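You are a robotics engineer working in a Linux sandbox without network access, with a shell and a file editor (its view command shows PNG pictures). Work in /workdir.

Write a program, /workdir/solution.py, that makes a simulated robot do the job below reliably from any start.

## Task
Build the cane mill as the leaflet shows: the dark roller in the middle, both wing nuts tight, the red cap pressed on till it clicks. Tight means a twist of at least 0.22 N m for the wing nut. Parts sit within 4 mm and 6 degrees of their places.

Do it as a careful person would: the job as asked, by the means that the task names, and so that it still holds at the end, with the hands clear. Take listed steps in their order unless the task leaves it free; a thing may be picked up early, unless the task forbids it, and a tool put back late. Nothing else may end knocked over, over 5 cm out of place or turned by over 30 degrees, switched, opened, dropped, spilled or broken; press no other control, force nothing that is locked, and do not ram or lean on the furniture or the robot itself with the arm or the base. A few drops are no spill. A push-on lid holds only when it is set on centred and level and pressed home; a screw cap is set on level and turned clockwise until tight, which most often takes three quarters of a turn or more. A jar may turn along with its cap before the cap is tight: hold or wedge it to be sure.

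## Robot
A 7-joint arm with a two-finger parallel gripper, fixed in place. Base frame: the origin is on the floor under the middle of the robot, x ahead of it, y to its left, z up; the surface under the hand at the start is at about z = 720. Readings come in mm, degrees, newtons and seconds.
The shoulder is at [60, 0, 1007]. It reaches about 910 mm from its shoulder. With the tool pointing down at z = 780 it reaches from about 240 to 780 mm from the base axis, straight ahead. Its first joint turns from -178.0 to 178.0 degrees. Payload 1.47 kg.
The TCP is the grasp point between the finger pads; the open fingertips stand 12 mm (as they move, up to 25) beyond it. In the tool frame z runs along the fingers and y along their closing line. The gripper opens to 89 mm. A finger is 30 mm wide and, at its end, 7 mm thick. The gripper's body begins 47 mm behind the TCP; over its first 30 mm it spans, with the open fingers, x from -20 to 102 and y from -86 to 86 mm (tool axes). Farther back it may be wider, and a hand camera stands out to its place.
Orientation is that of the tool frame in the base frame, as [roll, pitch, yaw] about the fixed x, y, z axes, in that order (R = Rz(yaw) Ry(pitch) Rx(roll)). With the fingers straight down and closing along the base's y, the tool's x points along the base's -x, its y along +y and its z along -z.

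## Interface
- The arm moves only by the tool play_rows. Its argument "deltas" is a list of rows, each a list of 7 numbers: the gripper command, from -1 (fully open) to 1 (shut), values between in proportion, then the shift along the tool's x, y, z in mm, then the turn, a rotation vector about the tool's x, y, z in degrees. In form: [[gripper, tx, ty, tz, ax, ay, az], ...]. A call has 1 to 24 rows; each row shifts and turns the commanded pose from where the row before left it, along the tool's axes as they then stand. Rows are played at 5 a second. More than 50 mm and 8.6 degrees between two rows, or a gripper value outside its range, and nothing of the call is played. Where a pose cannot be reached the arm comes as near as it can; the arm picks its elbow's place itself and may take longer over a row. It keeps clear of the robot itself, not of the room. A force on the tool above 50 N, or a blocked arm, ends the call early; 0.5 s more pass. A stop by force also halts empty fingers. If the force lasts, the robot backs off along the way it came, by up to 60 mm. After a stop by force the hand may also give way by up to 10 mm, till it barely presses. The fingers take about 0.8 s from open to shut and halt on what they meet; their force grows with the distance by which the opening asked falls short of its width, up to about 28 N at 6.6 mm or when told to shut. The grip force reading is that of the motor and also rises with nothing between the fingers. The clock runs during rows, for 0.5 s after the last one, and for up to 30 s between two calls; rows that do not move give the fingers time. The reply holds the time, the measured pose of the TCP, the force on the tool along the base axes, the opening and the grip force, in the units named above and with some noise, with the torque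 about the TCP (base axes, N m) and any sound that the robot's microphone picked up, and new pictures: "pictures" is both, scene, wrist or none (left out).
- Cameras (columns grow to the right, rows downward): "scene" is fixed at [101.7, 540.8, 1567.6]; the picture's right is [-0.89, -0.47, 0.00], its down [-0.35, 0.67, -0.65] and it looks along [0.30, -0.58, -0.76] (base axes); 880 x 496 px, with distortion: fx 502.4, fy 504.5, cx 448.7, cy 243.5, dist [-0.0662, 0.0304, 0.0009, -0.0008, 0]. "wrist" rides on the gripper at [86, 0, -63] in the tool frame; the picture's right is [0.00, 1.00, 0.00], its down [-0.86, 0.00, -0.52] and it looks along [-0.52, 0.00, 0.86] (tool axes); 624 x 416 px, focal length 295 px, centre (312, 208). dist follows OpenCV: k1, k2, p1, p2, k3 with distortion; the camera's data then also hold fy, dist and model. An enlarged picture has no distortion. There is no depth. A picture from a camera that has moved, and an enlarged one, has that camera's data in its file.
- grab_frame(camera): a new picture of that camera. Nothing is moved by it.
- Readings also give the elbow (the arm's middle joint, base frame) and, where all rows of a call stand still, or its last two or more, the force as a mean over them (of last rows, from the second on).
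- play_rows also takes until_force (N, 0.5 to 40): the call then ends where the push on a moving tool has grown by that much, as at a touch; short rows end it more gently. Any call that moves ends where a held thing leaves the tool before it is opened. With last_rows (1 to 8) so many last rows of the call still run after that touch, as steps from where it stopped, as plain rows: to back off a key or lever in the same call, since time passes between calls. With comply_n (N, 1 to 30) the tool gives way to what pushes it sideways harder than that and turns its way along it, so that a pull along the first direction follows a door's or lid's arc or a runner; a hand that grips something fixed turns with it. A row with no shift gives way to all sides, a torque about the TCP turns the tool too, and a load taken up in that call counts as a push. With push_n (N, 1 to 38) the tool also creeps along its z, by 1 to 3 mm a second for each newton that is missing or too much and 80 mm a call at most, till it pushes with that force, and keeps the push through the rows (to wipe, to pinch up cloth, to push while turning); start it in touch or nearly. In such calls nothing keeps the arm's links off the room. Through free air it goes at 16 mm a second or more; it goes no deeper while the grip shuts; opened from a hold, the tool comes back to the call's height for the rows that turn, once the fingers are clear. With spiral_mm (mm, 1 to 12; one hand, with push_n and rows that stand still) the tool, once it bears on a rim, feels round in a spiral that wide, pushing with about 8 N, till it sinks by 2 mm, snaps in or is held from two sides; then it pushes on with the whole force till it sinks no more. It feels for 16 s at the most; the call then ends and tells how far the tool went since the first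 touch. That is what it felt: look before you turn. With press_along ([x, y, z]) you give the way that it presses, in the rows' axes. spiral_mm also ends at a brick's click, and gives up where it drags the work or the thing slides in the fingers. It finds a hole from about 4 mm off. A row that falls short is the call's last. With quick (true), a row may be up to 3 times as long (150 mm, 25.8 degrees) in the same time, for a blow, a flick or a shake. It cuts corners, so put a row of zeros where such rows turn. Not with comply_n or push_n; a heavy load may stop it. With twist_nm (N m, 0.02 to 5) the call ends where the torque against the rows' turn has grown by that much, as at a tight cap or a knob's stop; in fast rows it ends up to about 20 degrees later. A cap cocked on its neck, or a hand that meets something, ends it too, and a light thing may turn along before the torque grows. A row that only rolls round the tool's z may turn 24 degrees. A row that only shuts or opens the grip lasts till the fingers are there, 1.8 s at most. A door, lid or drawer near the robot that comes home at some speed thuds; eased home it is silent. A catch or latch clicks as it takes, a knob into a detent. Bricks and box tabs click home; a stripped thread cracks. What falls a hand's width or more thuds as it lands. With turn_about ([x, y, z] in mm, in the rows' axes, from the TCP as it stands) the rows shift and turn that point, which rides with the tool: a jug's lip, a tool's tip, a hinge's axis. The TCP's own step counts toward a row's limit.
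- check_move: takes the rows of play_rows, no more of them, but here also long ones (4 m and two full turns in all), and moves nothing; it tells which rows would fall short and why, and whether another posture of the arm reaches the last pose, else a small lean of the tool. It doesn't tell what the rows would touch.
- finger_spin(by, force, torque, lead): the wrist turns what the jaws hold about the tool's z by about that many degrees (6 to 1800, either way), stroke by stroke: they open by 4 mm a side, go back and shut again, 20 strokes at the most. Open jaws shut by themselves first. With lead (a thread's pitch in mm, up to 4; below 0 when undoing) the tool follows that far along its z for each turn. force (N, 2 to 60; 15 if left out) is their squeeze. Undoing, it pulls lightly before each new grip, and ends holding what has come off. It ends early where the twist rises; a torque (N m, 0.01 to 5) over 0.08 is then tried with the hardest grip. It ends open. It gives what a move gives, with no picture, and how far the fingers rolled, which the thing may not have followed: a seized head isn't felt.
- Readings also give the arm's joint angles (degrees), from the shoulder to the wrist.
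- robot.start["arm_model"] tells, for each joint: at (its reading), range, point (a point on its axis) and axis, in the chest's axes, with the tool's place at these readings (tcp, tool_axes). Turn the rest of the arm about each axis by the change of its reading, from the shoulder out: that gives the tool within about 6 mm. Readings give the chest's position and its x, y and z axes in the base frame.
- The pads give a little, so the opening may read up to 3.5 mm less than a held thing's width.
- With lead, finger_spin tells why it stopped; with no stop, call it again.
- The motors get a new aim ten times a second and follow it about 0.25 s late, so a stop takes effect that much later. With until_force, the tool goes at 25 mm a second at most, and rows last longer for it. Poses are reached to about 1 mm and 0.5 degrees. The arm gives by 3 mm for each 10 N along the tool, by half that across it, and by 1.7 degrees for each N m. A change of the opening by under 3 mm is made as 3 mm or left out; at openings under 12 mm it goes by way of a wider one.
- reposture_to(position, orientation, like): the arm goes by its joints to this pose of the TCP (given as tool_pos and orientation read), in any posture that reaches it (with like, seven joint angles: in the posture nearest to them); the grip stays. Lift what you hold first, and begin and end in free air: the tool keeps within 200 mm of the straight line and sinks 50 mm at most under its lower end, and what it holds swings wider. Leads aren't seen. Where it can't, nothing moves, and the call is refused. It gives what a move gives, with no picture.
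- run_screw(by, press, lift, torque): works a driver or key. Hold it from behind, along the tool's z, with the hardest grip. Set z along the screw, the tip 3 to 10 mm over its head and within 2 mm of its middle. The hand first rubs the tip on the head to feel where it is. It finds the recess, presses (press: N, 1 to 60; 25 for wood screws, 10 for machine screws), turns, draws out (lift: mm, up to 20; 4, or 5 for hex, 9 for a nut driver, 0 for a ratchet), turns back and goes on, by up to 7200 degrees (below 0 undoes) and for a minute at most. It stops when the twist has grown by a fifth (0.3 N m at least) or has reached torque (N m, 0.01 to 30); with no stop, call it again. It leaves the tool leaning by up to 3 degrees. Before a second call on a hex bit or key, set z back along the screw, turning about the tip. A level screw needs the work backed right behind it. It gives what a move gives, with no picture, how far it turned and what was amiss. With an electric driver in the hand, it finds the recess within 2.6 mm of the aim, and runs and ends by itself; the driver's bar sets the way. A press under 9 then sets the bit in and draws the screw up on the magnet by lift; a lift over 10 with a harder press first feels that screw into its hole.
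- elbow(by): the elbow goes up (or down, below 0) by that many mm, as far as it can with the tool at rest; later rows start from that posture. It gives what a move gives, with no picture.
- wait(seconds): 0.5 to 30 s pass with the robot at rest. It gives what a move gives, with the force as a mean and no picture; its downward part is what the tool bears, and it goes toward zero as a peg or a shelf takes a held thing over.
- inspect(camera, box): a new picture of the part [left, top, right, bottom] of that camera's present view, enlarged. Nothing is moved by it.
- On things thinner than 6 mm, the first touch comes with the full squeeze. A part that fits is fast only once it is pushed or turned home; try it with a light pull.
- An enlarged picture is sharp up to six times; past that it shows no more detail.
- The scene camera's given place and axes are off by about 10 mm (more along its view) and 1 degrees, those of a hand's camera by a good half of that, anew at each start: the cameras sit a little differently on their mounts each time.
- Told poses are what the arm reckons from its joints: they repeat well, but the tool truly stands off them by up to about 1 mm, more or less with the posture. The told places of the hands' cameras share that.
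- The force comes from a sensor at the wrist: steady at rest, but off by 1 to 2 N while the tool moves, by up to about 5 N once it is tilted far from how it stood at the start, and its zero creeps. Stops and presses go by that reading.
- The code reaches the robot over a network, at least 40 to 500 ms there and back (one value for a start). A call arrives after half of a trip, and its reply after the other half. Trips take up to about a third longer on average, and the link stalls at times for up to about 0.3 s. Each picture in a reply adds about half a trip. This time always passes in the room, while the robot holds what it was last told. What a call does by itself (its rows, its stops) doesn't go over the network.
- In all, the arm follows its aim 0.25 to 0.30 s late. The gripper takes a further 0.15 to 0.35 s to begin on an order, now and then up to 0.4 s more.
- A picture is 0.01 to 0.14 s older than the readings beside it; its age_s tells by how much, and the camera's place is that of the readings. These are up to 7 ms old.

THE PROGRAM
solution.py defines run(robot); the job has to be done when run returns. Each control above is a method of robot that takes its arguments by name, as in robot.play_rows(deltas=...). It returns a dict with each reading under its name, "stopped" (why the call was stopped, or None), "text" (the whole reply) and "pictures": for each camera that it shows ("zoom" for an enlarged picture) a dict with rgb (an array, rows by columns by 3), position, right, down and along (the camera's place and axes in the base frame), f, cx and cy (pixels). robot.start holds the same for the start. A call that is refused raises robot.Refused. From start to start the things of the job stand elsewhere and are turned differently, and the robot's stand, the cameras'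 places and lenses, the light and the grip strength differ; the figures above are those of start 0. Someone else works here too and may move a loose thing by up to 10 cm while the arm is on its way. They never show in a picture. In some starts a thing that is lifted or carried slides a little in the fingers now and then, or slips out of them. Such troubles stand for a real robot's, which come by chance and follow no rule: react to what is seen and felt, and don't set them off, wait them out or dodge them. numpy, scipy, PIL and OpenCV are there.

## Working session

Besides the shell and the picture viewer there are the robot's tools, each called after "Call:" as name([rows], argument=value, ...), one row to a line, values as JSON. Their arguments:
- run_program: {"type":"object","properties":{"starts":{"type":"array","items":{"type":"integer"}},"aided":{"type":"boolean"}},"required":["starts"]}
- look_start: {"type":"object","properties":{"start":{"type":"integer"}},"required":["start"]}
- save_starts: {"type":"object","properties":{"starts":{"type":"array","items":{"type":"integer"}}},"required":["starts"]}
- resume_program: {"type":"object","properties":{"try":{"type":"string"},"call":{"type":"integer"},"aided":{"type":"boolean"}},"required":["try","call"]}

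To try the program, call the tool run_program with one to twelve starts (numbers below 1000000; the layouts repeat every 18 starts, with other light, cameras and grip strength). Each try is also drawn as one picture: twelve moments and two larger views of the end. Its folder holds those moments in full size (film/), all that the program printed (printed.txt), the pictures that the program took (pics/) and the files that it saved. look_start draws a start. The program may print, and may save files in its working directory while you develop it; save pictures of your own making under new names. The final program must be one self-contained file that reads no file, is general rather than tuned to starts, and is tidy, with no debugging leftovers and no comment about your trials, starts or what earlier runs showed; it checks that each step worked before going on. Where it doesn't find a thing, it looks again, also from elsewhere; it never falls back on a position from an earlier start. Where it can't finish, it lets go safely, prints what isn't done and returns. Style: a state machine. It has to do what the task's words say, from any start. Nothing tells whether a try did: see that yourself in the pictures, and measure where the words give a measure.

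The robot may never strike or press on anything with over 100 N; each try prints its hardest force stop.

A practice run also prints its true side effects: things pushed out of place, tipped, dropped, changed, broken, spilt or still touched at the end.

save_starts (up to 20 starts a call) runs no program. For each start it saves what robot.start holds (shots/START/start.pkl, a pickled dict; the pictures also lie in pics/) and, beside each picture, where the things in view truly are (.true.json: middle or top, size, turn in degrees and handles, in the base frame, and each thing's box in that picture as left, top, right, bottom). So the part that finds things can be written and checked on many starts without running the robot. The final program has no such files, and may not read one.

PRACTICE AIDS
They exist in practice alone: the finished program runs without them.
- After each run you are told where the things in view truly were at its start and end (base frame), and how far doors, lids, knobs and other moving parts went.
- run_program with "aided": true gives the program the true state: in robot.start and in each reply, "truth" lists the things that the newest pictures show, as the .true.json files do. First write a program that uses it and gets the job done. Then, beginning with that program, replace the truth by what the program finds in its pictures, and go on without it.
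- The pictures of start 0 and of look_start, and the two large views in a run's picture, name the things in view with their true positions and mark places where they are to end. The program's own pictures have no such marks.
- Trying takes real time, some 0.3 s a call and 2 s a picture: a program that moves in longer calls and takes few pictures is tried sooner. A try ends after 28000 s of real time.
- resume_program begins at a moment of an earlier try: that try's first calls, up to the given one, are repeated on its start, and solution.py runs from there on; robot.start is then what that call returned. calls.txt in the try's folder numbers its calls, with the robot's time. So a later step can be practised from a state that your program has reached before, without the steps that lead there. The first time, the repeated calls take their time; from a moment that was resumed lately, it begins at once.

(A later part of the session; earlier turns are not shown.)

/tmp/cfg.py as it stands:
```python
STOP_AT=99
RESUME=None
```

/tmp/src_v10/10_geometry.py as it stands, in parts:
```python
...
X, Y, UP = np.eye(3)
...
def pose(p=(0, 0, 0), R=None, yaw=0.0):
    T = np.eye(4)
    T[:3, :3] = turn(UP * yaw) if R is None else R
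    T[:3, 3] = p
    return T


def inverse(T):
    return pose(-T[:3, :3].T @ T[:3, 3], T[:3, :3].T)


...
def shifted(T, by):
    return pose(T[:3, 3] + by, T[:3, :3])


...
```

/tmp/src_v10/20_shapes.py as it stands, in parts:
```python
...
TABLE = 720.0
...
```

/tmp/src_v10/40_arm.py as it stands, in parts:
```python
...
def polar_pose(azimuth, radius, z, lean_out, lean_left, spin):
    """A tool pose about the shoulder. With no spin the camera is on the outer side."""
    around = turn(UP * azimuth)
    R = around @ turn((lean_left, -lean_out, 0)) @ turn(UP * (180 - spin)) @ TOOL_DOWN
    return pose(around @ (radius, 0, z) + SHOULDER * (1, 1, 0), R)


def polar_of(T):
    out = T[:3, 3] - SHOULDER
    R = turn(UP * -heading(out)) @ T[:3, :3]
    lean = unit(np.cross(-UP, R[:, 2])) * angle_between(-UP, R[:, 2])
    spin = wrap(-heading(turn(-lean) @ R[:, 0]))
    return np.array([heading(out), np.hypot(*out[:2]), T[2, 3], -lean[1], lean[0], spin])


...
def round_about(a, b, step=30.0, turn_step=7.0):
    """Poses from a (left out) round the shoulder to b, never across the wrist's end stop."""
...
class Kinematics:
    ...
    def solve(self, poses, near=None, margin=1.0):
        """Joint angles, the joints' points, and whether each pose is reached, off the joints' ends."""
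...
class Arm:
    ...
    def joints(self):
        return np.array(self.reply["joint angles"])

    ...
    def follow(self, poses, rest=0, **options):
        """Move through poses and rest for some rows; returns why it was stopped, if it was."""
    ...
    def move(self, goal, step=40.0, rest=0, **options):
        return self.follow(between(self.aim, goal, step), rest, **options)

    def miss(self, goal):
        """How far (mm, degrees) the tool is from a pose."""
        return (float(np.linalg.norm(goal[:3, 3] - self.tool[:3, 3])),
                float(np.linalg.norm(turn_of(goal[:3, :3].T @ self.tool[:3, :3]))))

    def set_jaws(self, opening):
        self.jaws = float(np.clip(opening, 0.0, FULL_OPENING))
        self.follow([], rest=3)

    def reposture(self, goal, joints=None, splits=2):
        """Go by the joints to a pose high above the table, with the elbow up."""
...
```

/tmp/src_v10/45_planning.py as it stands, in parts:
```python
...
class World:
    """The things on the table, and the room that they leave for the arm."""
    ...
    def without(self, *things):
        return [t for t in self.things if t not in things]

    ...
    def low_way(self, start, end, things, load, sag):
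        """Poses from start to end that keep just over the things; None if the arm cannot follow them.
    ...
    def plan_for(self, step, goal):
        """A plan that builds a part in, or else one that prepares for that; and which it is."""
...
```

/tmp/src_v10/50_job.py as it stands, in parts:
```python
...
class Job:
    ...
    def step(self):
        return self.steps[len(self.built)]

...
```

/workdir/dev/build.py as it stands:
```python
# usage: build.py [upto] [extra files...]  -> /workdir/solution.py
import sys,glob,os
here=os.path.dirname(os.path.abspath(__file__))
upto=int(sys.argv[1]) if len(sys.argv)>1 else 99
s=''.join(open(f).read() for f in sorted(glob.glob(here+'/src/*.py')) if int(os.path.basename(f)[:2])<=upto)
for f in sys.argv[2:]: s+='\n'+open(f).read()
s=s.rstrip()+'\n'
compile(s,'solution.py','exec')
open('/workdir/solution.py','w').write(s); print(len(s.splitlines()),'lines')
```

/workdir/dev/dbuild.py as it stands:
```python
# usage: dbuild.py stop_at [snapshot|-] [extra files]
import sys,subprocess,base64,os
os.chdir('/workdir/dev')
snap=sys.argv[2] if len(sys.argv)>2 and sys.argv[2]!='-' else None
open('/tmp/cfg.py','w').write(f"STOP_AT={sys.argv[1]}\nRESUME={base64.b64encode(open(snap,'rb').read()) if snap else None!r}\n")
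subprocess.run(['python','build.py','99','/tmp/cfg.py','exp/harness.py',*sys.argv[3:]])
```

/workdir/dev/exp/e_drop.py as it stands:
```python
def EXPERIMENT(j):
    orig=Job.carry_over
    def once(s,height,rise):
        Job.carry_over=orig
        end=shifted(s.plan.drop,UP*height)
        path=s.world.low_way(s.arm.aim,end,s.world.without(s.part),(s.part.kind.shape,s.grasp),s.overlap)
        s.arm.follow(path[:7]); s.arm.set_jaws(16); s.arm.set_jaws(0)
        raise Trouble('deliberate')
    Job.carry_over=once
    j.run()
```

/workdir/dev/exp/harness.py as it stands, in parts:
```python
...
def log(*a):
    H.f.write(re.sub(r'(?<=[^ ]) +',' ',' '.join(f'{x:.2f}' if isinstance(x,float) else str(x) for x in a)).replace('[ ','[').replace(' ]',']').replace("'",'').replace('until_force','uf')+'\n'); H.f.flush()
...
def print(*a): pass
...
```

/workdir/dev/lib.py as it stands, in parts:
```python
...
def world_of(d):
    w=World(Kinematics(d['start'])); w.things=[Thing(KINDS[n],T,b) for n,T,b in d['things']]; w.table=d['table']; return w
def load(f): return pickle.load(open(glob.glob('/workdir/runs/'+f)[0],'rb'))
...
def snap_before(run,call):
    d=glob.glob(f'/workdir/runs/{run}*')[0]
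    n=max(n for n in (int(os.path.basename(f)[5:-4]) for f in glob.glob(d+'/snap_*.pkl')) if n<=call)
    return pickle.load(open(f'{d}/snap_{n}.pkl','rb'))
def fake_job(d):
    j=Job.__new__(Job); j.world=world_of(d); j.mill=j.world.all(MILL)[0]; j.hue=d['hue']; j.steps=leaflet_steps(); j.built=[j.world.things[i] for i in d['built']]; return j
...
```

```bash
cd /workdir/dev; grep -E "TROUBLE|thud|moved \[\(|REFUSED|out of reach" ../runs/046*/log.txt | cut -c13-230
```

```text
start110/log.txt:147 TROUBLE in pick: the bush is not between the fingers
start110/log.txt:325 reposture_to REFUSED it found no way there; nothing moved
start110/log.txt:  326 t726 reposture_to -> part [-184.1 415.3 264.9] yaw 64.8 tilt 69.5 F [-0.2 -0.4 -0.2] Mz -0.01 w 15.10 heard: thud | stopped: the held thing left the tool
start110/log.txt:326 TROUBLE in set_down: a move over the table was stopped (the held thing left the tool; the commanded pose is now the measured one)
start110/log.txt:  328 t730 rows 3r z0 -> at [428.4 435.7 1015.4] e[0. 0.1 0.5] F [-0. -0.2 0.] Mz 0.01 w 55.10 heard: thud, thud
start110/log.txt:382 TROUBLE in choose: no pale roller was found
start110/log.txt:426 TROUBLE in choose: no pale roller was found
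start110/log.txt:470 TROUBLE in choose: no pale roller was found
start110/log.txt:514 TROUBLE in choose: no pale roller was found
start111/log.txt:  283 t455 reposture_to -> part [88.2 94.9 254.2] yaw -173.3 tilt 0.6 F [-2.4 -10.4 -0.8] Mz 0.12 w 0.00 heard: thud | stopped: the held thing left the tool
start111/log.txt:283 TROUBLE in set_down: a move over the table was stopped (the held thing left the tool; the commanded pose is now the measured one)
start111/log.txt:  296 review bush0.22 moved [(bush, array([652.4, -9.5, 732.1]))]
start111/log.txt:371 reposture_to REFUSED it found no way there; nothing moved
start111/log.txt:373 reposture_to REFUSED it found no way there; nothing moved
start111/log.txt:375 reposture_to REFUSED it found no way there; nothing moved
start111/log.txt:439 TROUBLE in seat: the bush did not arrive (stopped in row 5: the held thing left the tool; the commanded pose is now the measured one)
start111/log.txt:503 TROUBLE in seat: the bush did not arrive (stopped in row 10: the held thing left the tool; the commanded pose is now the measured one)
start111/log.txt:761 TROUBLE in pick: the wing nut is not between the fingers
start111/log.txt:  954 t1822 rows 24r z-206 -> part [38. -125.8 180.] yaw -174.9 tilt 0.5 F [-0.7 -0.2 0.1] Mz -0.01 w 0.00 heard: thud | @15: the held thing left the tool
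start111/log.txt:954 TROUBLE in seat: the red cap did not arrive (stopped in row 15: the held thing left the tool; the commanded pose is now the measured one)
start112/log.txt:92 TROUBLE in pick: the bush is not between the fingers
start112/log.txt:512 reposture_to REFUSED it found no way there; nothing moved
start112/log.txt:514 reposture_to REFUSED it found no way there; nothing moved
start112/log.txt:548 TROUBLE in thread: the wing nut did not meet its stud
start112/log.txt:555 TROUBLE in thread: the wing nut did not meet its stud
start112/log.txt:  805 t1594 rows 24r z-214 -> part [119.8 -85.8 294.7] yaw -108.6 tilt 0.2 F [-1. 0.3 1.1] Mz 0.00 w 0.00 heard: thud | @12: the held thing left the tool
start112/log.txt:805 TROUBLE in seat: the gear did not arrive (stopped in row 12: the held thing left the tool; the commanded pose is now the measured one)
start112/log.txt:865 TROUBLE in check: the crank is not in its place
start112/log.txt:911 TROUBLE in seat: the red cap was not seen in the hand
start112/log.txt:  966 t1874 rows 24r z-208 -> part [18.1 -132.8 182.8] yaw 174.6 tilt 0.2 F [-0.5 -0.5 1.1] Mz -0.01 w 0.00 heard: thud | @16: the held thing left the tool
start112/log.txt:966 TROUBLE in seat: the red cap did not arrive (stopped in row 16: the held thing left the tool; the commanded pose is now the measured one)
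start113/log.txt:86 TROUBLE in seat: the strainer did not go in
start113/log.txt:573 TROUBLE in set_down: there is no free way for the arm
start113/log.txt:604 reposture_to REFUSED it found no way there; nothing moved
start113/log.txt:605 reposture_to REFUSED it found no way there; nothing moved
start113/log.txt:780 TROUBLE in seat: the crank did not arrive (stopped in row 5: the held thing left the tool; the commanded pose is now the measured one)
start114/log.txt:573 reposture_to REFUSED it found no way there; nothing moved
start116/log.txt:496 reposture_to REFUSED it found no way there; nothing moved
start116/log.txt:498 reposture_to REFUSED it found no way there; nothing moved
```

View /workdir/runs/046_start110/film.png

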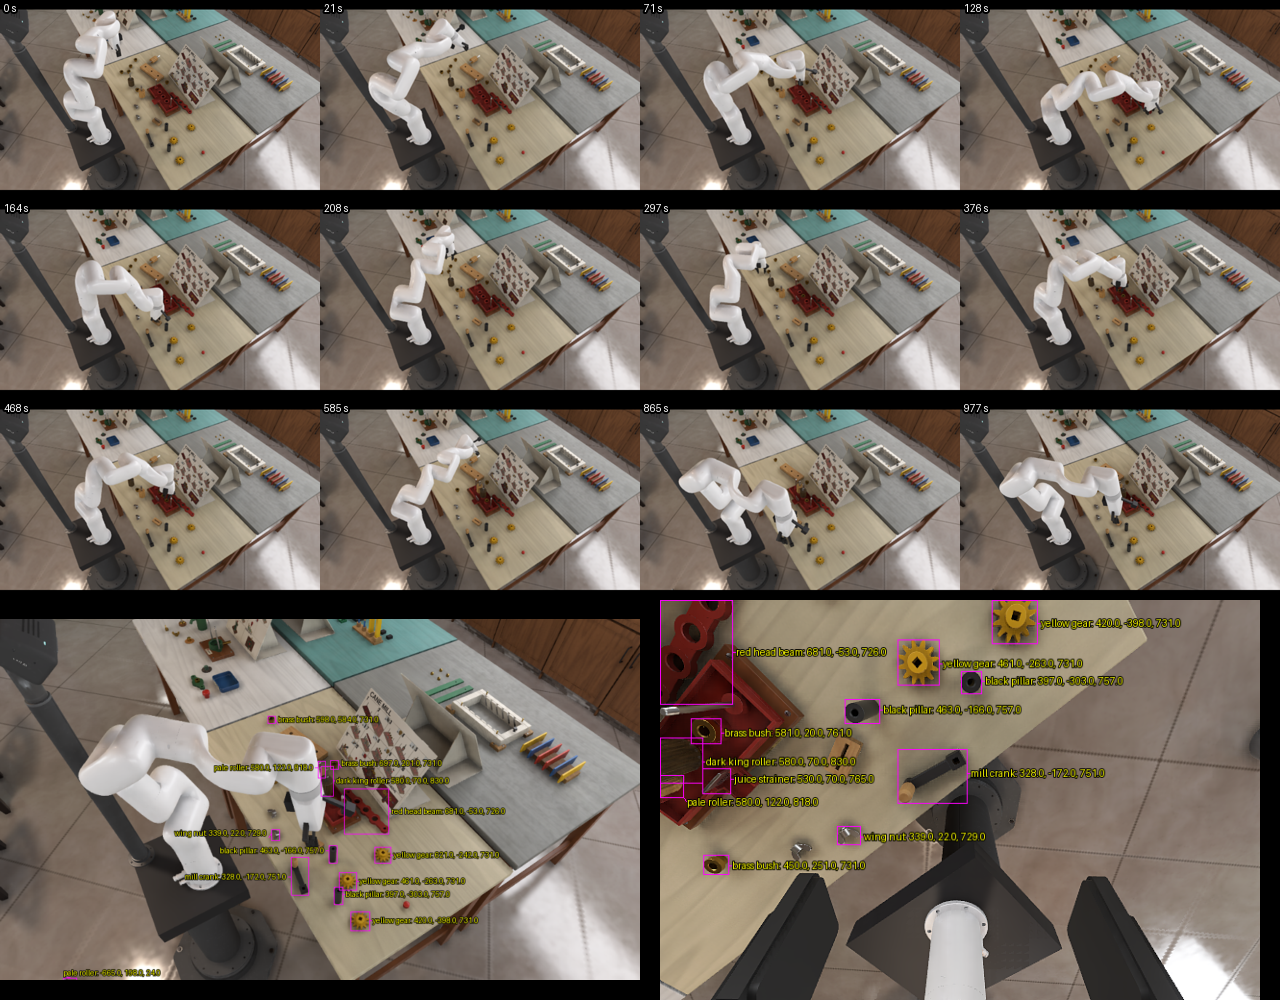

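```bash
cd /workdir/dev; awk '$1>=296 && $1<=330 || /^  (plan|way)/' ../runs/046_start110/log.txt | cut -c1-220 | tail -52; echo; grep -h "^  way" ../runs/046*/log.txt ../runs/041*/log.txt | cut -c1-10 | sort | uniq -c; grep -B12 "way HIGH" ../runs/046*/log.txt ../runs/041*/log.txt | grep -c HIGH; for f in ../runs/046*/log.txt ../runs/041*/log.txt; do grep -E "^  (plan|way)" $f | grep -B1 "way HIGH" | grep plan | cut -c1-150; done
```

```text
  plan pale roller [749.8 497.6 744.]@90 build=False g1 hc2.9 c7.9 lean 36/36 spin 26/-128 to [435. 412. 756.1]
  plan pale roller [749.7 496.7 743.9]@90 build=False g1 hc3.6 c8.8 lean 37/36 spin 26/133 to [432. 411.5 758.7]
  way low 23 z [83 107 115 120 122 122 121 102 87 85 78]
  296 t637 rows 10r z-156 -> at [374.8 348.5 1008.] e[-0.2 -0.3 0.4] F [-0.2 0.2 0.7] Mz 0.01 w 55.10 
296 [1297s] SEARCH right roller
  297 t640 rows 3r z0 -> at [375. 348.3 1007.6] e[0. -0.5 -0.] F [-0.3 0. 0.2] Mz 0.03 w 88.80 
  298 t642 reposture_to -> at [306.4 457.8 993.4] F [0.3 -0.7 -0.4] Mz 0.07 w 88.80 
  301 t646 reposture_to -> at [434.7 415.5 993.6] F [-0.1 -0.1 0.] Mz -0.01 w 88.80 
  304 t649 reposture_to -> at [489.2 294. 993.1] F [-0.4 0.4 0.] Mz -0.05 w 88.80 
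  306 review bush0.80 moved []
306 [1353s] CHOOSE right roller
  plan pale roller [424.1 409.8 742.9]@90 build=False g1 hc2.0 c7.4 lean 33/57 spin 138/3 to [421.5 402.2 786.]
306 [1356s] LOCATE right roller
  307 t683 reposture_to -> at [387.2 460.3 993.5] F [-0.1 -0.1 -0.1] Mz 0.00 w 88.80 
  309 review pale0.73 bush0.83 moved []
  310 t688 reposture_to -> at [424.2 409.9 1002.2] F [-0.3 0.2 0.5] Mz -0.03 w 88.80 
  311 t690 rows 8r z134 -> at [424. 409.6 842.] e[-0.3 -0.2 -0.1] F [-0.3 0. 0.2] Mz -0.04 w 88.80 
  312 fit pale_roller s 0.66 d(tool) [0.3 1. -1.1] rot [0.2 0.1 -0.]
  312 fit pale_roller s 0.67 d(tool) [0.4 -0.4 1.] rot [3.9 -1.8 1.]
  312 fit pale_roller s 0.43 d(tool) [0.7 -1.1 1.9] rot [1.5 -2.7 -0.2]
  312 fit pale_roller s 0.33 d(tool) [0.3 -1.6 3.1] rot [-3.2 -0. -1.]
  312 fit pale_roller s 0.72 d(tool) [0.4 -0.1 -0.2] rot [0. -0. 0.]
  313 t694 rows 6r z-134 -> at [424.1 409.9 1002.8] e[-0.1 0.2 0.8] F [-0.3 0. 0.6] Mz -0.03 w 88.80 
313 [1413s] CHOOSE right roller
  plan pale roller [424.6 409.3 744.1]@90 build=False g1 hc2.0 c7.5 lean 33/57 spin 139/3 to [421.5 402.2 786.]
313 [1417s] LOCATE right roller
  314 t702 reposture_to -> at [478.6 379. 993.5] F [-0.2 0. 0.4] Mz -0.01 w 88.80 
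  316 review pale0.72 bush0.73 moved []
  317 t707 reposture_to -> at [425.2 409.7 1003.6] F [-0.4 0.1 0.4] Mz -0.04 w 88.80 
  318 t709 rows 8r z134 -> at [425. 409.2 843.2] e[-0.3 -0. -0.2] F [0. 0.1 0.4] Mz -0.02 w 88.80 
  319 fit pale_roller s 0.66 d(tool) [0.3 0. 0.] rot [0. -0. -0.]
  319 fit pale_roller s 0.65 d(tool) [-0.2 -0. 0.7] rot [2.5 -0.3 1.4]
  319 fit pale_roller s 0.61 d(tool) [1.4 -1.2 4.9] rot [0.1 0.6 0.]
  319 fit pale_roller s 0.48 d(tool) [1.4 -0.9 7.9] rot [3.7 -3.1 2.3]
  319 fit pale_roller s 0.67 d(tool) [0.4 -0.1 -0.3] rot [0.1 -0. 0.1]
319 [1439s] PICK right roller
  320 t713 rows 3r z0 -> at [425.1 409.3 843.5] e[-0.2 0.1 0.1] F [-0.1 0.2 0.5] Mz -0.01 w 64.00 
  321 t714 rows 1r z0 -> at [425.1 409.3 843.5] e[-0.5 -0.2 0.1] F [-0.1 0.3 0.5] Mz -0.01 w 64.00 
  322 t718 rows 13r z75 {uf: 8} -> at [425.6 409.3 753.6] e[0. -0.1 0.2] F [-0.3 0.2 0.6] Mz -0.02 w 64.00 
  323 t721 rows 3r z0 -> at [425.4 409.3 753.6] e[-0.2 -0.1 0.2] F [-0.2 0.2 0.6] Mz -0.01 w 47.50 
323 [1454s] SET_DOWN right roller
  way HIGH
  324 t724 rows 10r z-212 -> part [-155.3 404.8 277.7] yaw 0.2 tilt 89.9 e[-0.1 -0.4 0.5] F [-0.3 0.2 -2.2] Mz -0.03 w 47.50 
325 reposture_to REFUSED it found no way there; nothing moved
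  326 t726 reposture_to -> part [-184.1 415.3 264.9] yaw 64.8 tilt 69.5 F [-0.2 -0.4 -0.2] Mz -0.01 w 15.10 heard: thud | stopped: the held thing left the tool
326 TROUBLE in set_down: a move over the table was stopped (the held thing left the tool; the commanded pose is now the measured one)
326 [1467s] RECOVER right roller
  327 t728 rows 4r z0 -> part [-184. 415.5 265.4] yaw 64.8 tilt 69.5 e[0.1 0.2 0.5] F [-0.1 -0.2 0.] Mz 0.01 w 0.00 
  328 t730 rows 3r z0 -> at [428.4 435.7 1015.4] e[0. 0.1 0.5] F [-0. -0.2 0.] Mz 0.01 w 55.10 heard: thud, thud
  329 t732 rows 3r z0 -> at [428.4 435.8 1015.4] e[0. 0.2 0.5] F [-0. -0.2 0.] Mz -0.01 w 55.10 
329 [1477s] SEARCH right roller
  330 t734 rows 3r z0 -> at [428.4 435.7 1015.4] e[0. 0.1 0.5] F [-0. -0.2 -0.] Mz 0.01 w 88.80 

     30   way HIGH
    284   way low 
30
  plan pale roller [424.6 409.3 744.1]@90 build=False g1 hc2.0 c7.5 lean 33/57 spin 139/3 to [421.5 402.2 786.]
  plan pillar [658.5 -461.7 760.1]@1 build=False g0 hc0.0 c1.2 lean 11/10 spin -21/6 to [379.8 395.2 788.9]
  plan pillar [326.6 298.8 732.4]@89 build=False g0 hc5.7 c11.1 lean 33/57 spin 79/-13 to [310. 270.8 781.1]
  plan bush [381.4 396.2 736.4]@90 build=False g0 hc3.8 c9.2 lean 33/57 spin -144/-3 to [375. -351.3 750.5]
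  plan wing nut [426.6 -109.3 729.3]@90 build=False g1 hc2.0 c7.0 lean 0/60 spin 163/-3 to [380.7 -357. 748.9]
  plan wing nut [308.6 77.5 729.3]@90 build=False g1 hc2.0 c5.8 lean 0/60 spin -7/21 to [345.4 -386.6 748.9]
  plan wing nut [231. -29.5 729.3]@90 build=False g1 hc4.8 c8.4 lean 33/27 spin -88/6 to [342.4 -386.7 756.5]
  plan red cap [470.3 -234.7 731.3]@83 build=False g0 hc0.9 c3.9 lean 7/35 spin 136/0 to [462.9 -232.6 752.8]
  plan pillar [677.7 -242.7 757.5]@0 build=True g0 hc0.0 c0.1 lean 0/0 spin -4/44 to [530. -135.7 833.2]
  plan bush [686. 278.7 731.5]@0 build=True g0 hc0.0 c0.4 lean 0/0 spin -6/-4 to [529.9 -29.7 878.4]
  plan wing nut [288.9 -159.9 729.3]@90 build=False g1 hc2.0 c6.2 lean 0/60 spin -64/-3 to [402.1 307.3 748.9]
  plan wing nut [393.4 157.7 729.3]@90 build=False g1 hc4.8 c8.4 lean 33/27 spin 166/-3 to [401.4 306.6 756.5]
  plan wing nut [418.3 322.1 729.4]@90 build=False g2 hc3.6 c7.3 lean 57/3 spin -12/-7 to [414.8 320.8 756.2]
  plan pillar [607.3 -363.4 757.5]@0 build=True g0 hc0.0 c0.1 lean 0/0 spin -4/-50 to [480.5 76.6 833.2]
  plan wing nut [348.1 -5.1 729.3]@90 build=False g1 hc2.0 c7.0 lean 0/60 spin -91/-6 to [331.2 371.5 748.9]
  plan bush [696.7 351.4 731.5]@0 build=False g0 hc0.0 c1.2 lean 10/10 spin 46/-6 to [335.2 378.4 750.7]
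  plan wing nut [231.8 170.3 729.3]@90 build=False g1 hc2.0 c7.0 lean 0/60 spin -163/-6 to [331.2 371.5 748.9]
  plan wing nut [339.2 378.8 729.4]@90 build=False g2 hc3.6 c7.3 lean 57/3 spin -7/5 to [341.8 386.6 756.2]
  plan pillar [648.6 -271.3 757.5]@0 build=True g0 hc0.0 c0.1 lean 0/0 spin 5/-43 to [479.8 125.6 833.2]
  plan wing nut [589.1 -53.9 729.3]@90 build=False g1 hc3.2 c8.0 lean 0/60 spin 88/-6 to [329.9 369.2 750.4]
  plan wing nut [333.8 382.5 729.4]@90 build=False g3 hc3.6 c7.3 lean 57/3 spin -5/-2 to [340.9 387.2 756.2]
  plan wing nut [338.6 378.4 729.4]@90 build=False g2 hc3.6 c7.3 lean 57/3 spin -8/5 to [341.8 386.6 756.2]
  plan wing nut [441.8 86.3 729.3]@90 build=False g1 hc3.2 c8.7 lean 10/50 spin -130/0 to [384.7 324.7 753.1]
  plan gear [650.2 -379.7 731.]@0 build=True g0 hc0.0 c0.0 lean 0/0 spin -4/-4 to [531.1 -29.6 898.4]
  plan wing nut [441.2 301.7 731.5]@89 build=False g3 hc3.6 c7.2 lean 32/27 spin -149/-2 to [415.1 286.9 750.1]
  plan wing nut [480.2 207.3 729.3]@90 build=False g1 hc5.5 c10.9 lean 57/33 spin -18/-3 to [423.6 328.9 750.1]
  plan bush [612.5 424.5 731.5]@0 build=True g0 hc1.8 c2.0 lean 0/0 spin -6/-36 to [479.4 69.6 795.8]
  plan dark roller [639. 145.4 768.8]@60 build=False g1 hc2.0 c7.0 lean 19/45 spin -161/-9 to [384.8 403.1 787.8]
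  plan pillar [713.5 -224.5 757.5]@0 build=True g0 hc0.0 c0.1 lean 0/0 spin -4/-32 to [479.4 226.6 833.2]
  plan bush [750.4 378.9 731.5]@0 build=False g0 hc0.9 c6.6 lean 33/33 spin 45/-3 to [326.1 409.6 752.2]
```

```bash
cd /workdir/dev; cat waytest.py; sed -n '/^class Shape/,/^def box/p' src/10_geometry.py | head -90; grep -n "CELL\b" src/*.py | head -4; grep -n "MAP_X" src/35_finding.py | head -3
```

```text
exec(open('/workdir/dev/plantest.py').read().split("def one(s)")[0])
def one(s):
    w,mill=layout(s); out=f'== {s} '; t0=time.time(); zs=[]; pf=w.plan_for; worst=99; tw=0
    def spy(step,goal):
        nonlocal out,worst,tw
        p,b=pf(step,goal); others=w.without(p.thing); load=(p.thing.kind.shape,inverse(p.hold.tool))
        h=(step.entries[0]-step.release+20) if b else 20
        t=time.time(); path=w.low_way(p.pick,shifted(p.drop,UP*h),others,load,13); tw=max(tw,time.time()-t)
        if path is None: out+=f'[{p.thing.kind.name} b{int(b)} L{lean(p.pick):.0f}/{lean(p.drop):.0f} r{polar_of(p.pick)[1]:.0f} s{polar_of(p.pick)[5]:.0f}/{polar_of(p.drop)[5]:.0f}] '
        else:
            zs.extend(heights((load[0],T@load[1]))[0]-TABLE for T in path)
            mid=[T for T in path if min(np.linalg.norm((T-E)[:2,3]) for E in (p.pick,p.drop))>3]
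            for T in mid[::2]: worst=min(worst,*(w.clearance(b_,others,30) for b_ in((hand_shape(40.),T),(finger_shape(40.),T),(load[0],T@load[1]))))
        if step.kind is STRAINERS and (not b or p.cost>3): out+=f'STRAINER {b} {desc(p)} '
        return p,b
    w.plan_for=spy
    for step in leaflet_steps(): do_step(w,mill,step)
    return out+f'z med {np.median(zs):.0f} mean {np.mean(zs):.0f} clear {worst:.0f} tw {tw:.1f}\n'
if __name__=='__main__':
    import multiprocessing as mp
    with mp.Pool(3) as p:
        for o in p.imap(one,[int(a) for a in sys.argv[1:]]): print(o,end='',flush=True)
class Shape:
    """A rigid thing made of solids."""

    def __init__(self, solids, spacing=2.0):
        self.solids, self.spacing = solids, spacing
        self.corners = np.vstack([s.corners for s in solids])
        self.middle = (self.corners.min(0) + self.corners.max(0)) / 2
        self.radius = float(np.linalg.norm(self.corners - self.middle, axis=1).max())

    def edges(self):
        """The solids' edge samples, less those that lie in a joint between two solids."""
        rows = np.vstack([s.edges(self.spacing) for s in self.solids])
        p, n1, n2 = rows[:, :3], rows[:, 6:9], rows[:, 9:12]
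        free = [self.distance(p + 0.3 * (a * n1 + b * n2), holes=True) > 0
                for a, b in ((1, 1), (1, -1), (-1, 1))]
        seam = free[0] & (free[1] != free[2]) | ~free[0] & ~free[1] & ~free[2]
        return rows[~seam | (rows[:, 12] == 0) & free[0]]

    def samples(self):
        """Points a few mm apart on the edges."""
        points = self.edges[:, :3]
        return points[np.unique(np.round(points / 3.5), axis=0, return_index=True)[1]]

    def filling(self):
        """Some points inside."""
        points = np.random.default_rng(0).uniform(self.corners.min(0), self.corners.max(0), (2000, 3))
        return points[self.distance(points, holes=True) < 0][:100]

    def nearest(self, points, most):
        """The least distance of the points from the shape, counted up to most."""
        half = np.ptp(self.corners, axis=0) / 2
        points = points[np.all(np.abs(points - self.middle) < half + most, axis=1)]
        return min(most, self.distance(points).min()) if len(points) else most

    def distance(self, points, holes=False):
        nearest = np.full(len(points), 1e9)
        for s in self.solids:
            d = s.distance(points)
            if holes and s.hole is not None:
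                d = np.maximum(d, -(points @ s.hole_faces[0].T - s.hole_faces[1]).max(1))
            nearest = np.minimum(nearest, d)
        return nearest

    def hides(self, points, eye):
        rays = unit(eye - points)
        near = np.linalg.norm(np.cross(self.middle - points, rays), axis=1) < self.radius
        hidden = np.zeros(len(points), bool)
        for s in self.solids:
            todo = np.flatnonzero(near & ~hidden)
            if not len(todo):
                break
            hidden[todo] = s.blocks(points[todo], eye)
        return hidden

    def seen_edges(self, eye):
        """Indices of the edge samples that show from the eye (in the shape's own frame)."""
        e = self.edges
        rays = eye - e[:, :3]
        a, b = np.sum(rays * e[:, 6:9], 1) > 0, np.sum(rays * e[:, 9:12], 1) > 0
        index = np.flatnonzero(np.where(e[:, 12] > 0, a | b, a != b))
        lifted = e[index, :3] + 0.1 * (e[index, 6:9] + e[index, 9:12])
        return index[~self.hides(lifted, eye)]

    def sketches(self):
        """Directions to look from, and for each a few of the edge samples that show from there."""
        directions = sphere(300)
        seen = [self.seen_edges(self.middle + 400 * d) for d in directions]
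        return cKDTree(directions), self.edges[[s[np.linspace(0, len(s) - 1, 70).astype(int)] for s in seen], :6]


def gap(a, b, most):
    """The distance between two bodies, each a (shape, pose), counted up to most."""
    (first, second), T = (a[0], b[0]), inverse(b[1]) @ a[1]
    if np.linalg.norm(apply(T, first.middle) - second.middle) > first.radius + second.radius + most:
        return most
    return min(second.nearest(apply(T, first.samples), most),
               first.nearest(apply(inverse(T), second.samples), most))


def heights(body):
    """The lowest and the highest level of a body."""
    z = apply(body[1], body[0].corners)[:, 2]
    return z.min(), z.max()


src/35_finding.py:21:CELL = 4.0
src/35_finding.py:22:MAP_X, MAP_Y = np.arange(140.0, 920.0, CELL), np.arange(-760.0, 760.0, CELL)
src/35_finding.py:37:    cells = np.array([[CELL, 0, MAP_X[0]], [0, CELL, MAP_Y[0]], [0, 0, z], [0, 0, 1]])
src/35_finding.py:48:    corners = np.round((outline[:, :2] - (MAP_X[0], MAP_Y[0])) / CELL).astype(np.int32)
22:MAP_X, MAP_Y = np.arange(140.0, 920.0, CELL), np.arange(-760.0, 760.0, CELL)
37:    cells = np.array([[CELL, 0, MAP_X[0]], [0, CELL, MAP_Y[0]], [0, 0, z], [0, 0, 1]])
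40:                               (len(MAP_X), len(MAP_Y)), flags=cv2.INTER_LINEAR | cv2.WARP_INVERSE_MAP)
```

```bash
cd /workdir/dev; cat > highcases.py <<'E'
from lib import *
import re
jobs=[]
for f in sorted(glob.glob('/workdir/runs/04[16]*/log.txt')):
    last=None
    for l in open(f):
        m=re.match(r'(\d+) \[\d+s\] CHOOSE',l)
        if m: last=int(m[1])
        if l.startswith('  way HIGH'): jobs.append((f.split('/')[3],last))
def one(job):
    d=snap_before(*job); j=fake_job(d); w=j.world; step=j.steps[len(j.built)]
    try: p,b=w.plan_for(step,j.mill.pose@step.place)
    except Trouble: return None
    h=(step.entries[0]-step.release+20) if b else 22
    return dict(job=job,snap=d,index=w.things.index(p.thing),start=p.pick,end=shifted(p.drop,UP*h),grasp=inverse(p.hold.tool),b=b)
if __name__=='__main__':
    import multiprocessing as mp
    with mp.Pool(3) as p: out=[o for o in p.map(one,jobs) if o]
    pickle.dump(out,open('high.pkl','wb')); print(len(out))
E
OMP_NUM_THREADS=1 python highcases.py
cat > t3_.py <<'E'
from lib import *
for c in pickle.load(open('high.pkl','rb')):
    w=world_of(c['snap']); t=w.things[c['index']]; K=w.kinematics; info=[]
    def posture(tools,near,margin):
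        q,j,reached=K.solve(tools,near,margin); r=World.posture(w,tools,near,margin)
        d=np.abs(np.diff(q,axis=0)).max(1)
        info.append(f'n{len(tools)} unreached {np.flatnonzero(~reached).tolist()} jump {d.max():.0f}@{d.argmax()} q6min {np.abs(q[:,5]).min():.0f} zmax {max(T[2,3] for T in tools)-TABLE:.0f} ok={r is not None}')
        return r
    w.posture=posture
    p=w.low_way(c['start'],c['end'],w.without(t),(t.kind.shape,c['grasp']),15)
    print(c['job'][0][4:],t.kind.name,polar_of(c['start'])[[0,1,3,4,5]].round().astype(int),polar_of(c['end'])[[0,1,3,4,5]].round().astype(int),info or 'column')
E
python t3_.py | sed 's/  */ /g'
```

```text
30
start100 pillar [-25 648 0 0 5] [ 17 438 0 0 -43] ['n33 unreached [] jump 15@11 q6min 56 zmax 366 ok=True']
start100 wing nut [ -7 532 0 0 88] [ 54 457 60 6 -6] ['n37 unreached [] jump 127@25 q6min 2 zmax 268 ok=False']
start100 wing nut [ 54 456 57 5 -5] [ 54 478 -3 0 -2] ['n13 unreached [] jump 56@6 q6min 3 zmax 65 ok=False']
start100 wing nut [ 53 456 56 8 -8] [ 54 478 -3 0 5] ['n13 unreached [] jump 137@5 q6min 0 zmax 65 ok=False']
start104 wing nut [ 13 387 0 0 -131] [ 45 460 60 0 0] ['n24 unreached [] jump 11@8 q6min 1 zmax 92 ok=True']
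start104 gear [-33 702 0 0 -4] [ -4 472 0 0 -4] ['n30 unreached [6, 7, 8, 9, 10, 11, 12, 13] jump 67@8 q6min 63 zmax 334 ok=False']
start90 wing nut [ 39 480 -1 0 -149] [ 39 460 60 2 -2] ['n27 unreached [] jump 16@10 q6min 1 zmax 57 ok=True']
start91 wing nut [ 26 451 54 18 -18] [ 42 490 -33 -2 -3] ['n18 unreached [] jump 173@2 q6min 9 zmax 69 ok=False']
start99 bush [ 38 697 0 0 -6] [ 9 425 0 0 -36] ['n29 unreached [7, 8] jump 16@6 q6min 36 zmax 268 ok=False']
start99 dark roller [ 15 585 -17 -8 -161] [ 51 518 -44 -7 -9] ['n34 unreached [9, 10, 11, 12, 13, 14, 15] jump 26@8 q6min 75 zmax 325 ok=False']
start99 pillar [-19 691 0 0 -4] [ 28 477 0 0 -32] ['n36 unreached [9, 10, 11, 12, 13, 14, 15] jump 16@15 q6min 61 zmax 366 ok=False']
start99 bush [ 29 786 24 -23 45] [ 57 488 33 2 -3] ['n35 unreached [9] jump 47@28 q6min 1 zmax 278 ok=False']
start110 pale roller [ 48 549 22 25 139] [ 48 541 57 -3 3] ['n27 unreached [] jump 155@15 q6min 8 zmax 94 ok=False']
start111 pillar [-38 754 10 3 -21] [ 51 508 10 -1 6] ['n59 unreached [10, 11, 12, 13, 14, 15, 16, 17, 18, 19, 20] jump 13@17 q6min 25 zmax 366 ok=False']
start111 pillar [ 45 401 1 33 79] [ 47 369 56 13 -13] ['n22 unreached [] jump 171@18 q6min 22 zmax 93 ok=False']
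start111 bush [ 52 495 25 -22 -144] [-48 472 57 3 -3] ['n45 unreached [] jump 150@30 q6min 0 zmax 250 ok=False']
start111 wing nut [-17 376 0 0 163] [-48 480 60 3 -3] ['n29 unreached [] jump 63@12 q6min 1 zmax 87 ok=False']
start112 wing nut [ 18 267 0 0 -7] [-54 481 56 -22 21] ['n28 unreached [] jump 176@24 q6min 8 zmax 137 ok=False']
start112 wing nut [ -6 174 -1 -33 -88] [-54 479 27 -3 6] ['n26 unreached [] jump 99@23 q6min 1 zmax 64 ok=False']
start112 red cap [-31 467 -2 7 136] [-30 465 35 0 0] ['n25 unreached [] jump 58@16 q6min 0 zmax 60 ok=False']
start113 pillar [-21 664 0 0 -4] [-16 489 0 0 44] ['n25 unreached [9, 10, 11] jump 39@9 q6min 58 zmax 366 ok=False']
start113 bush [ 24 685 0 0 -6] [ -4 471 0 0 -4] ['n27 unreached [8, 9, 10] jump 21@10 q6min 59 zmax 306 ok=False']
start113 wing nut [-34 282 0 0 -64] [ 42 460 60 3 -3] ['n27 unreached [] jump 32@11 q6min 2 zmax 96 ok=True']
start113 wing nut [ 25 356 32 8 166] [ 42 459 27 1 -3] ['n31 unreached [] jump 163@14 q6min 2 zmax 63 ok=False']
start113 wing nut [ 42 468 56 12 -12] [ 42 478 -3 0 -7] ['n13 unreached [] jump 160@4 q6min 2 zmax 65 ok=False']
start114 pillar [-34 657 0 0 -4] [ 10 427 0 0 -50] ['n34 unreached [] jump 11@12 q6min 57 zmax 366 ok=True']
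start114 wing nut [ 0 288 0 0 -91] [ 54 460 60 6 -6] ['n25 unreached [] jump 141@14 q6min 2 zmax 141 ok=False']
start116 bush [ 29 726 7 -7 46] [ 54 468 10 1 -6] ['n30 unreached [7, 8] jump 15@9 q6min 16 zmax 270 ok=False']
start116 wing nut [ 45 235 0 0 -163] [ 54 460 60 6 -6] ['n28 unreached [] jump 93@9 q6min 1 zmax 57 ok=False']
start116 wing nut [ 53 457 57 7 -7] [ 54 478 -3 0 5] ['n13 unreached [] jump 42@6 q6min 1 zmax 65 ok=True']
```

```bash
cd /workdir/dev; cat > t3_.py <<'E'
from lib import *
out=[]
for c in pickle.load(open('high.pkl','rb')):
    a,b=polar_of(c['start']),polar_of(c['end'])
    if max(abs(a[3]),abs(b[3]))>26 and a[1]<600:
        d=np.clip(b[0]-a[0],-30,30); a[0]=-125-d/2; b[0]=-125+d/2; a[2]+=40; b[2]+=20; a[1]=max(a[1],300)
        out.append([a.round(1).tolist(),b.round(1).tolist()])
print(len(out))
open('exp/e_sing.py','w').write('CASES='+repr(out)+'''
def EXPERIMENT(j):
    arm=j.arm; arm.set_jaws(40)
    arm.reposture(polar_pose(-70,450,1100,0,0,0)); arm.reposture(polar_pose(-125,450,1100,0,0,0))
    f=open('sing.txt','w')
    for a,b in CASES:
        A,B=polar_pose(*a),polar_pose(*b)
        top=shifted(A,UP*200)
        arm.reposture(top); arm.move(A,rest=1)
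        f.write(f'case {np.array(a)} -> {np.array(b)}\\n  q0 {arm.joints.round()}\\n')
        path=round_about(A,B); t0=arm.reply['clock']; worst=0; elbow=2000
        for k in range(0,len(path),4):
            s=arm.follow(path[k:k+4]); worst=max(worst,arm.miss(arm.aim)[0]); elbow=min(elbow,arm.reply['elbow'][2])
            f.write(f'     {arm.joints.round()} {s or ""}\\n')
            if s: break
        f.write(f'  end {arm.joints.round()} mine {arm.kinematics.solve([B])[0][0].round()} t {arm.reply["clock"]-t0:.1f}/{len(path)*.25:.1f} worst {worst:.1f} elbow {elbow:.0f} {s or ""}\\n'); f.flush()
        s=arm.move(shifted(arm.aim,UP*200)); f.write(f'  up {arm.joints.round()} {s or ""}\\n')
''')
E
python t3_.py; python dbuild.py 99 - exp/e_sing.py
```

```text
20
2489 lines
```

Call:
run_program(starts=[110])

```text
start 110: the program ran to its end; ended at 330 s after 157 calls; force stops 0; side effects: none; picture: runs/047_start110/film.png
truly, at the start (base frame, mm): pale roller middle [750.0, 497.0, 744.0], turned 105.0 degrees; brass bush middle [450.0, 251.0, 731.0], turned -69.0 degrees; brass bush middle [480.0, 474.0, 731.0], turned -3.0 degrees; brass bush middle [697.0, 201.0, 731.0], turned -156.0 degrees; black pillar middle [397.0, -303.0, 757.0], turned -82.0 degrees; brass bush middle [598.0, 584.0, 731.0], turned 35.0 degrees; brass bush middle [523.0, 528.0, 731.0], turned -83.0 degrees; brass bush middle [424.0, 502.0, 731.0], turned 107.0 degrees; dark king roller middle [433.0, 320.0, 798.0], turned -105.0 degrees; red head beam middle [679.0, -24.0, 726.0], turned -84.0 degrees; yellow gear middle [621.0, -242.0, 731.0], turned -80.0 degrees; yellow gear middle [461.0, -263.0, 731.0], turned 3.0 degrees; black pillar middle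 [463.0, -166.0, 757.0], turned -87.0 degrees; yellow gear middle [420.0, -398.0, 731.0], turned -144.0 degrees; mill crank middle [328.0, -172.0, 751.0], turned 80.0 degrees; juice strainer middle [438.0, -81.0, 744.0], turned -70.0 degrees
truly, at the end (base frame, mm): pale roller middle [750.0, 497.0, 744.0], turned 105.0 degrees; brass bush middle [450.0, 251.0, 731.0], turned -69.0 degrees; brass bush middle [480.0, 474.0, 731.0], turned -3.0 degrees; brass bush middle [697.0, 201.0, 731.0], turned -156.0 degrees; black pillar middle [397.0, -303.0, 757.0], turned -82.0 degrees; brass bush middle [598.0, 584.0, 731.0], turned 35.0 degrees; brass bush middle [523.0, 528.0, 731.0], turned -83.0 degrees; brass bush middle [424.0, 502.0, 731.0], turned 107.0 degrees; dark king roller middle [433.0, 320.0, 798.0], turned -105.0 degrees; red head beam middle [679.0, -24.0, 726.0], turned -84.0 degrees; yellow gear middle [621.0, -242.0, 731.0], turned -80.0 degrees; yellow gear middle [461.0, -263.0, 731.0], turned 3.0 degrees; black pillar middle [463.0, -166.0, 757.0], turned -87.0 degrees; yellow gear middle [420.0, -398.0, 731.0], turned -144.0 degrees; mill crank middle [328.0, -172.0, 751.0], turned 80.0 degrees; juice strainer middle [438.0, -81.0, 744.0], turned -70.0 degrees
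built 0 calls 157 real 329s cpu 2s
```

```bash
cd /workdir/dev; grep -vE "^     " ../runs/047_start110/sing.txt | sed 's/\.\([] ]\)/\1/g; s/  */ /g' | cut -c1-150 | paste - - - - | sed 's/\t/ |/g'; python - <<'E'
from lib import *
d=snap_before('046_start110',100); print(np.array(d['start']['arm_model']['range']).tolist())
E
```

```text
case [-140 532.1 788 -0 -0 88.3] -> [-110 457.3 792.4 59.7 6.4 -6.2] | q0 [-135 26 -6 114 4 40 86] | end [-118 39 2 157 -11 -75 -5] mine [-119 39 2 157 -11 -75 -5] t 8.8/5.0 worst 1.0 elbow 1201  | up [-117 -16 -6 164 -32 -30 17] 
case [-124.9 456.4 787.2 56.8 4.9 -4.9] -> [-125.1 478.4 798.2 -3 -0.1 -2 ] | q0 [-136 37 6 157 -8 -71 -7] | end [-144 19 19 123 -9 42 5] mine [-125 18 -0 123 -0 41 -2] t 4.7/2.2 worst 0.6 elbow 1267  | up [-141 3 17 108 -1 72 -1] 
case [-125.3 456.1 787.2 56.4 8.2 -8.3] -> [-124.7 478.4 798.2 -3 0.3 4.9] | q0 [-133 37 -0 157 -15 -70 -4] | end [-152 21 28 123 -14 43 15] mine [-125 18 0 123 0 41 4] t 4.8/2.2 worst 0.8 elbow 1265  | up [-150 3 26 108 -1 72 6] 
case [-140 387 785 0 0 -130.6] -> [-110 459.9 790.9 60 -0 0 ] | q0 [-132 5 -8 146 2 29 -132] | end [-143 46 33 156 4 -76 -25] mine [-110 40 0 156 -0 -76 -0] t 8.7/4.8 worst 0.8 elbow 1178  | up [-144 -19 26 165 -25 -31 24] 
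case [-125.1 480.5 787.2 -0.7 0 -148.9] -> [-124.9 459.8 790.9 60 2.1 -2 ] | q0 [-123 19 -2 125 1 36 -150] | end [-155 45 28 156 0 -76 -22] mine [-128 40 1 156 -4 -76 -2] t 10.5/5.8 worst 0.8 elbow 1183  | up [-150 -17 15 165 -25 -31 20] 
case [-133.3 451.5 789.6 54.2 17.7 -18.1] -> [-116.7 490.3 792.1 -33 -1.7 -2.9] | q0 [-139 11 -1 150 147 41 -168] | end [-110 44 -9 84 4 86 -5] mine [-116 44 -0 83 -1 86 -2] t 6.9/3.5 worst 0.8 elbow 1183  | up [-109 35 -12 64 4 114 -6] 
case [-140 584.9 810.2 -17.4 -7.8 -160.8] -> [-110 517.7 829.8 -44.5 -6.9 -8.9] | q0 [-138 47 1 72 -8 78 -155] | end [-100 65 -19 43 8 117 -13] mine [-108 64 -0 43 -5 117 -7] t 8.8/4.8 worst 0.7 elbow 1084  | up [-104 71 -18 18 8 136 -13] out of reach
case [-124.9 548.6 793.4 22 24.8 139.2] -> [-125.1 540.8 828 56.9 -3 3.1] | q0 [-131 24 1 122 65 28 77] | end [ -71 25 -51 132 173 25 -153] mine [-120 30 -3 146 5 -53 1] t 10.4/5.8 worst 0.8 elbow 1259  | up [ 1 8 -119 123 141 -7 -130] 
case [-126.2 400.8 794.4 1 33.1 78.7] -> [-123.8 368.6 823.1 55.6 12.5 -12.7] | q0 [-138 12 -2 136 45 49 29] | end [-140 -11 11 168 153 36 -166] mine [-149 28 7 174 -25 -74 -14] t 8.4/4.5 worst 1.0 elbow 1296  | up [-131 -54 12 170 73 16 -71] 
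case [-110 495.4 794.6 24.9 -21.6 -143.5] -> [-140 471.9 792.5 56.9 3.1 -3.1] | q0 [-100 16 -8 134 -75 21 -70] | end [-175 15 36 144 -176 30 152] mine [-145 36 2 155 -5 -68 -3] t 10.7/6.5 worst 1.2 elbow 1276 out of reach | up [-175 3 38 144 -176 20 159] out of reach
case [-110 376 785 -0 0 162.8] -> [-140 479.9 790.9 59.9 3.2 -3.1] | q0 [-108 3 -2 148 0 28 162] | end [-142 40 -1 153 -6 -72 -1] mine [-144 39 2 153 -5 -72 -2] t 10.5/6.0 worst 0.8 elbow 1199  | up [-144 -12 -2 162 -16 -30 9] 
case [-110 300 785 0 -0 -7.1] -> [-140 480.5 790.9 55.9 -21.9 21.4] | q0 [-104 -10 -6 163 -3 26 -5] | end [-140 15 9 146 -142 46 164] mine [-104 41 -17 150 36 -60 16] t 5.4/3.0 worst 1.0 elbow 1276  | up [-146 -18 7 146 -108 19 122] 
case [-110 300 789.6 -1.3 -33 -87.8] -> [-140 478.9 798.5 26.8 -2.9 6.1] | q0 [-88 -1 -4 154 -43 49 -35] | end [-124 13 -22 146 -39 -6 42] mine [-137 13 -13 142 -62 -4 61] t 8.6/4.8 worst 0.7 elbow 1281  | up [-137 -16 -2 138 -8 31 13] 
case [-125.4 467.4 790.7 -1.9 6.8 135.6] -> [-124.6 465.3 794.8 35 -0 0 ] | q0 [-125 17 -2 127 12 39 124] | end [-123 15 -2 155 -2 -25 1] mine [-125 15 0 155 -0 -25 0] t 10.0/5.2 worst 0.8 elbow 1277  | up [-131 -22 7 149 6 18 -5] 
case [-140 300 785 0 -0 -63.8] -> [-110 459.9 790.9 59.9 3.2 -3.1] | q0 [-133 -10 -7 163 -3 26 -62] | end [-85 44 -28 156 -8 -78 19] mine [-115 40 2 156 -5 -76 -3] t 5.5/3.0 worst 0.8 elbow 1183  | up [-79 -20 -28 166 12 -29 -17] 
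case [-133.6 356.3 789.6 32 8.1 165.7] -> [-116.4 458.9 798.5 27 1.4 -3.1] | q0 [-139 -2 10 155 137 8 35] | end [-116 12 12 142 82 -6 -76] mine [-125 10 3 152 -19 -9 11] t 12.1/6.8 worst 0.7 elbow 1282  | up [-98 -21 -18 142 -10 31 4] 
case [-125.3 468.1 787.2 55.7 12.1 -12.3] -> [-124.7 478.3 798.2 -3 -0.4 -6.9] | q0 [-135 13 5 147 157 38 -173] | end [-157 58 59 86 129 -69 -151] mine [-125 18 -0 123 -1 41 -6] t 4.7/2.2 worst 0.8 elbow 1137  | up [-154 50 68 65 136 -93 -159] 
case [-140 300 785 0 0 -91.1] -> [-110 459.9 790.9 59.7 6.4 -6.1] | q0 [-133 -10 -8 163 -3 26 -89] | end [-92 43 -24 155 -14 -78 14] mine [-118 40 2 156 -11 -75 -5] t 7.7/3.5 worst 1.2 elbow 1187  | up [-87 -19 -28 166 -10 -28 -4] 
case [-129.3 300 785 0 0 -162.8] -> [-120.7 459.9 790.9 59.7 6.4 -6.1] | q0 [-122 -10 -8 163 -3 26 -161] | end [ -10 -78 -116 157 7 -72 -74] mine [-129 40 2 156 -11 -75 -5] t 10.9/6.0 worst 0.9 elbow 1048  | up [-51 -35 -55 161 46 -36 -59] 
case [-125.3 456.7 787.2 56.5 7.2 -7.3] -> [-124.7 478.4 798.2 -3 0.3 4.9] | q0 [-138 37 5 157 -12 -70 -7] | end [-149 20 24 123 -12 42 13] mine [-125 18 0 123 0 41 4] t 4.9/2.2 worst 1.0 elbow 1266  | up [-147 3 22 108 -1 72 5] 
[[-175.0, 175.0], [-116.0, 118.0], [-175.0, 175.0], [-3.0, 181.0], [-175.0, 175.0], [-95.0, 178.0], [-175.0, 175.0]]
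```

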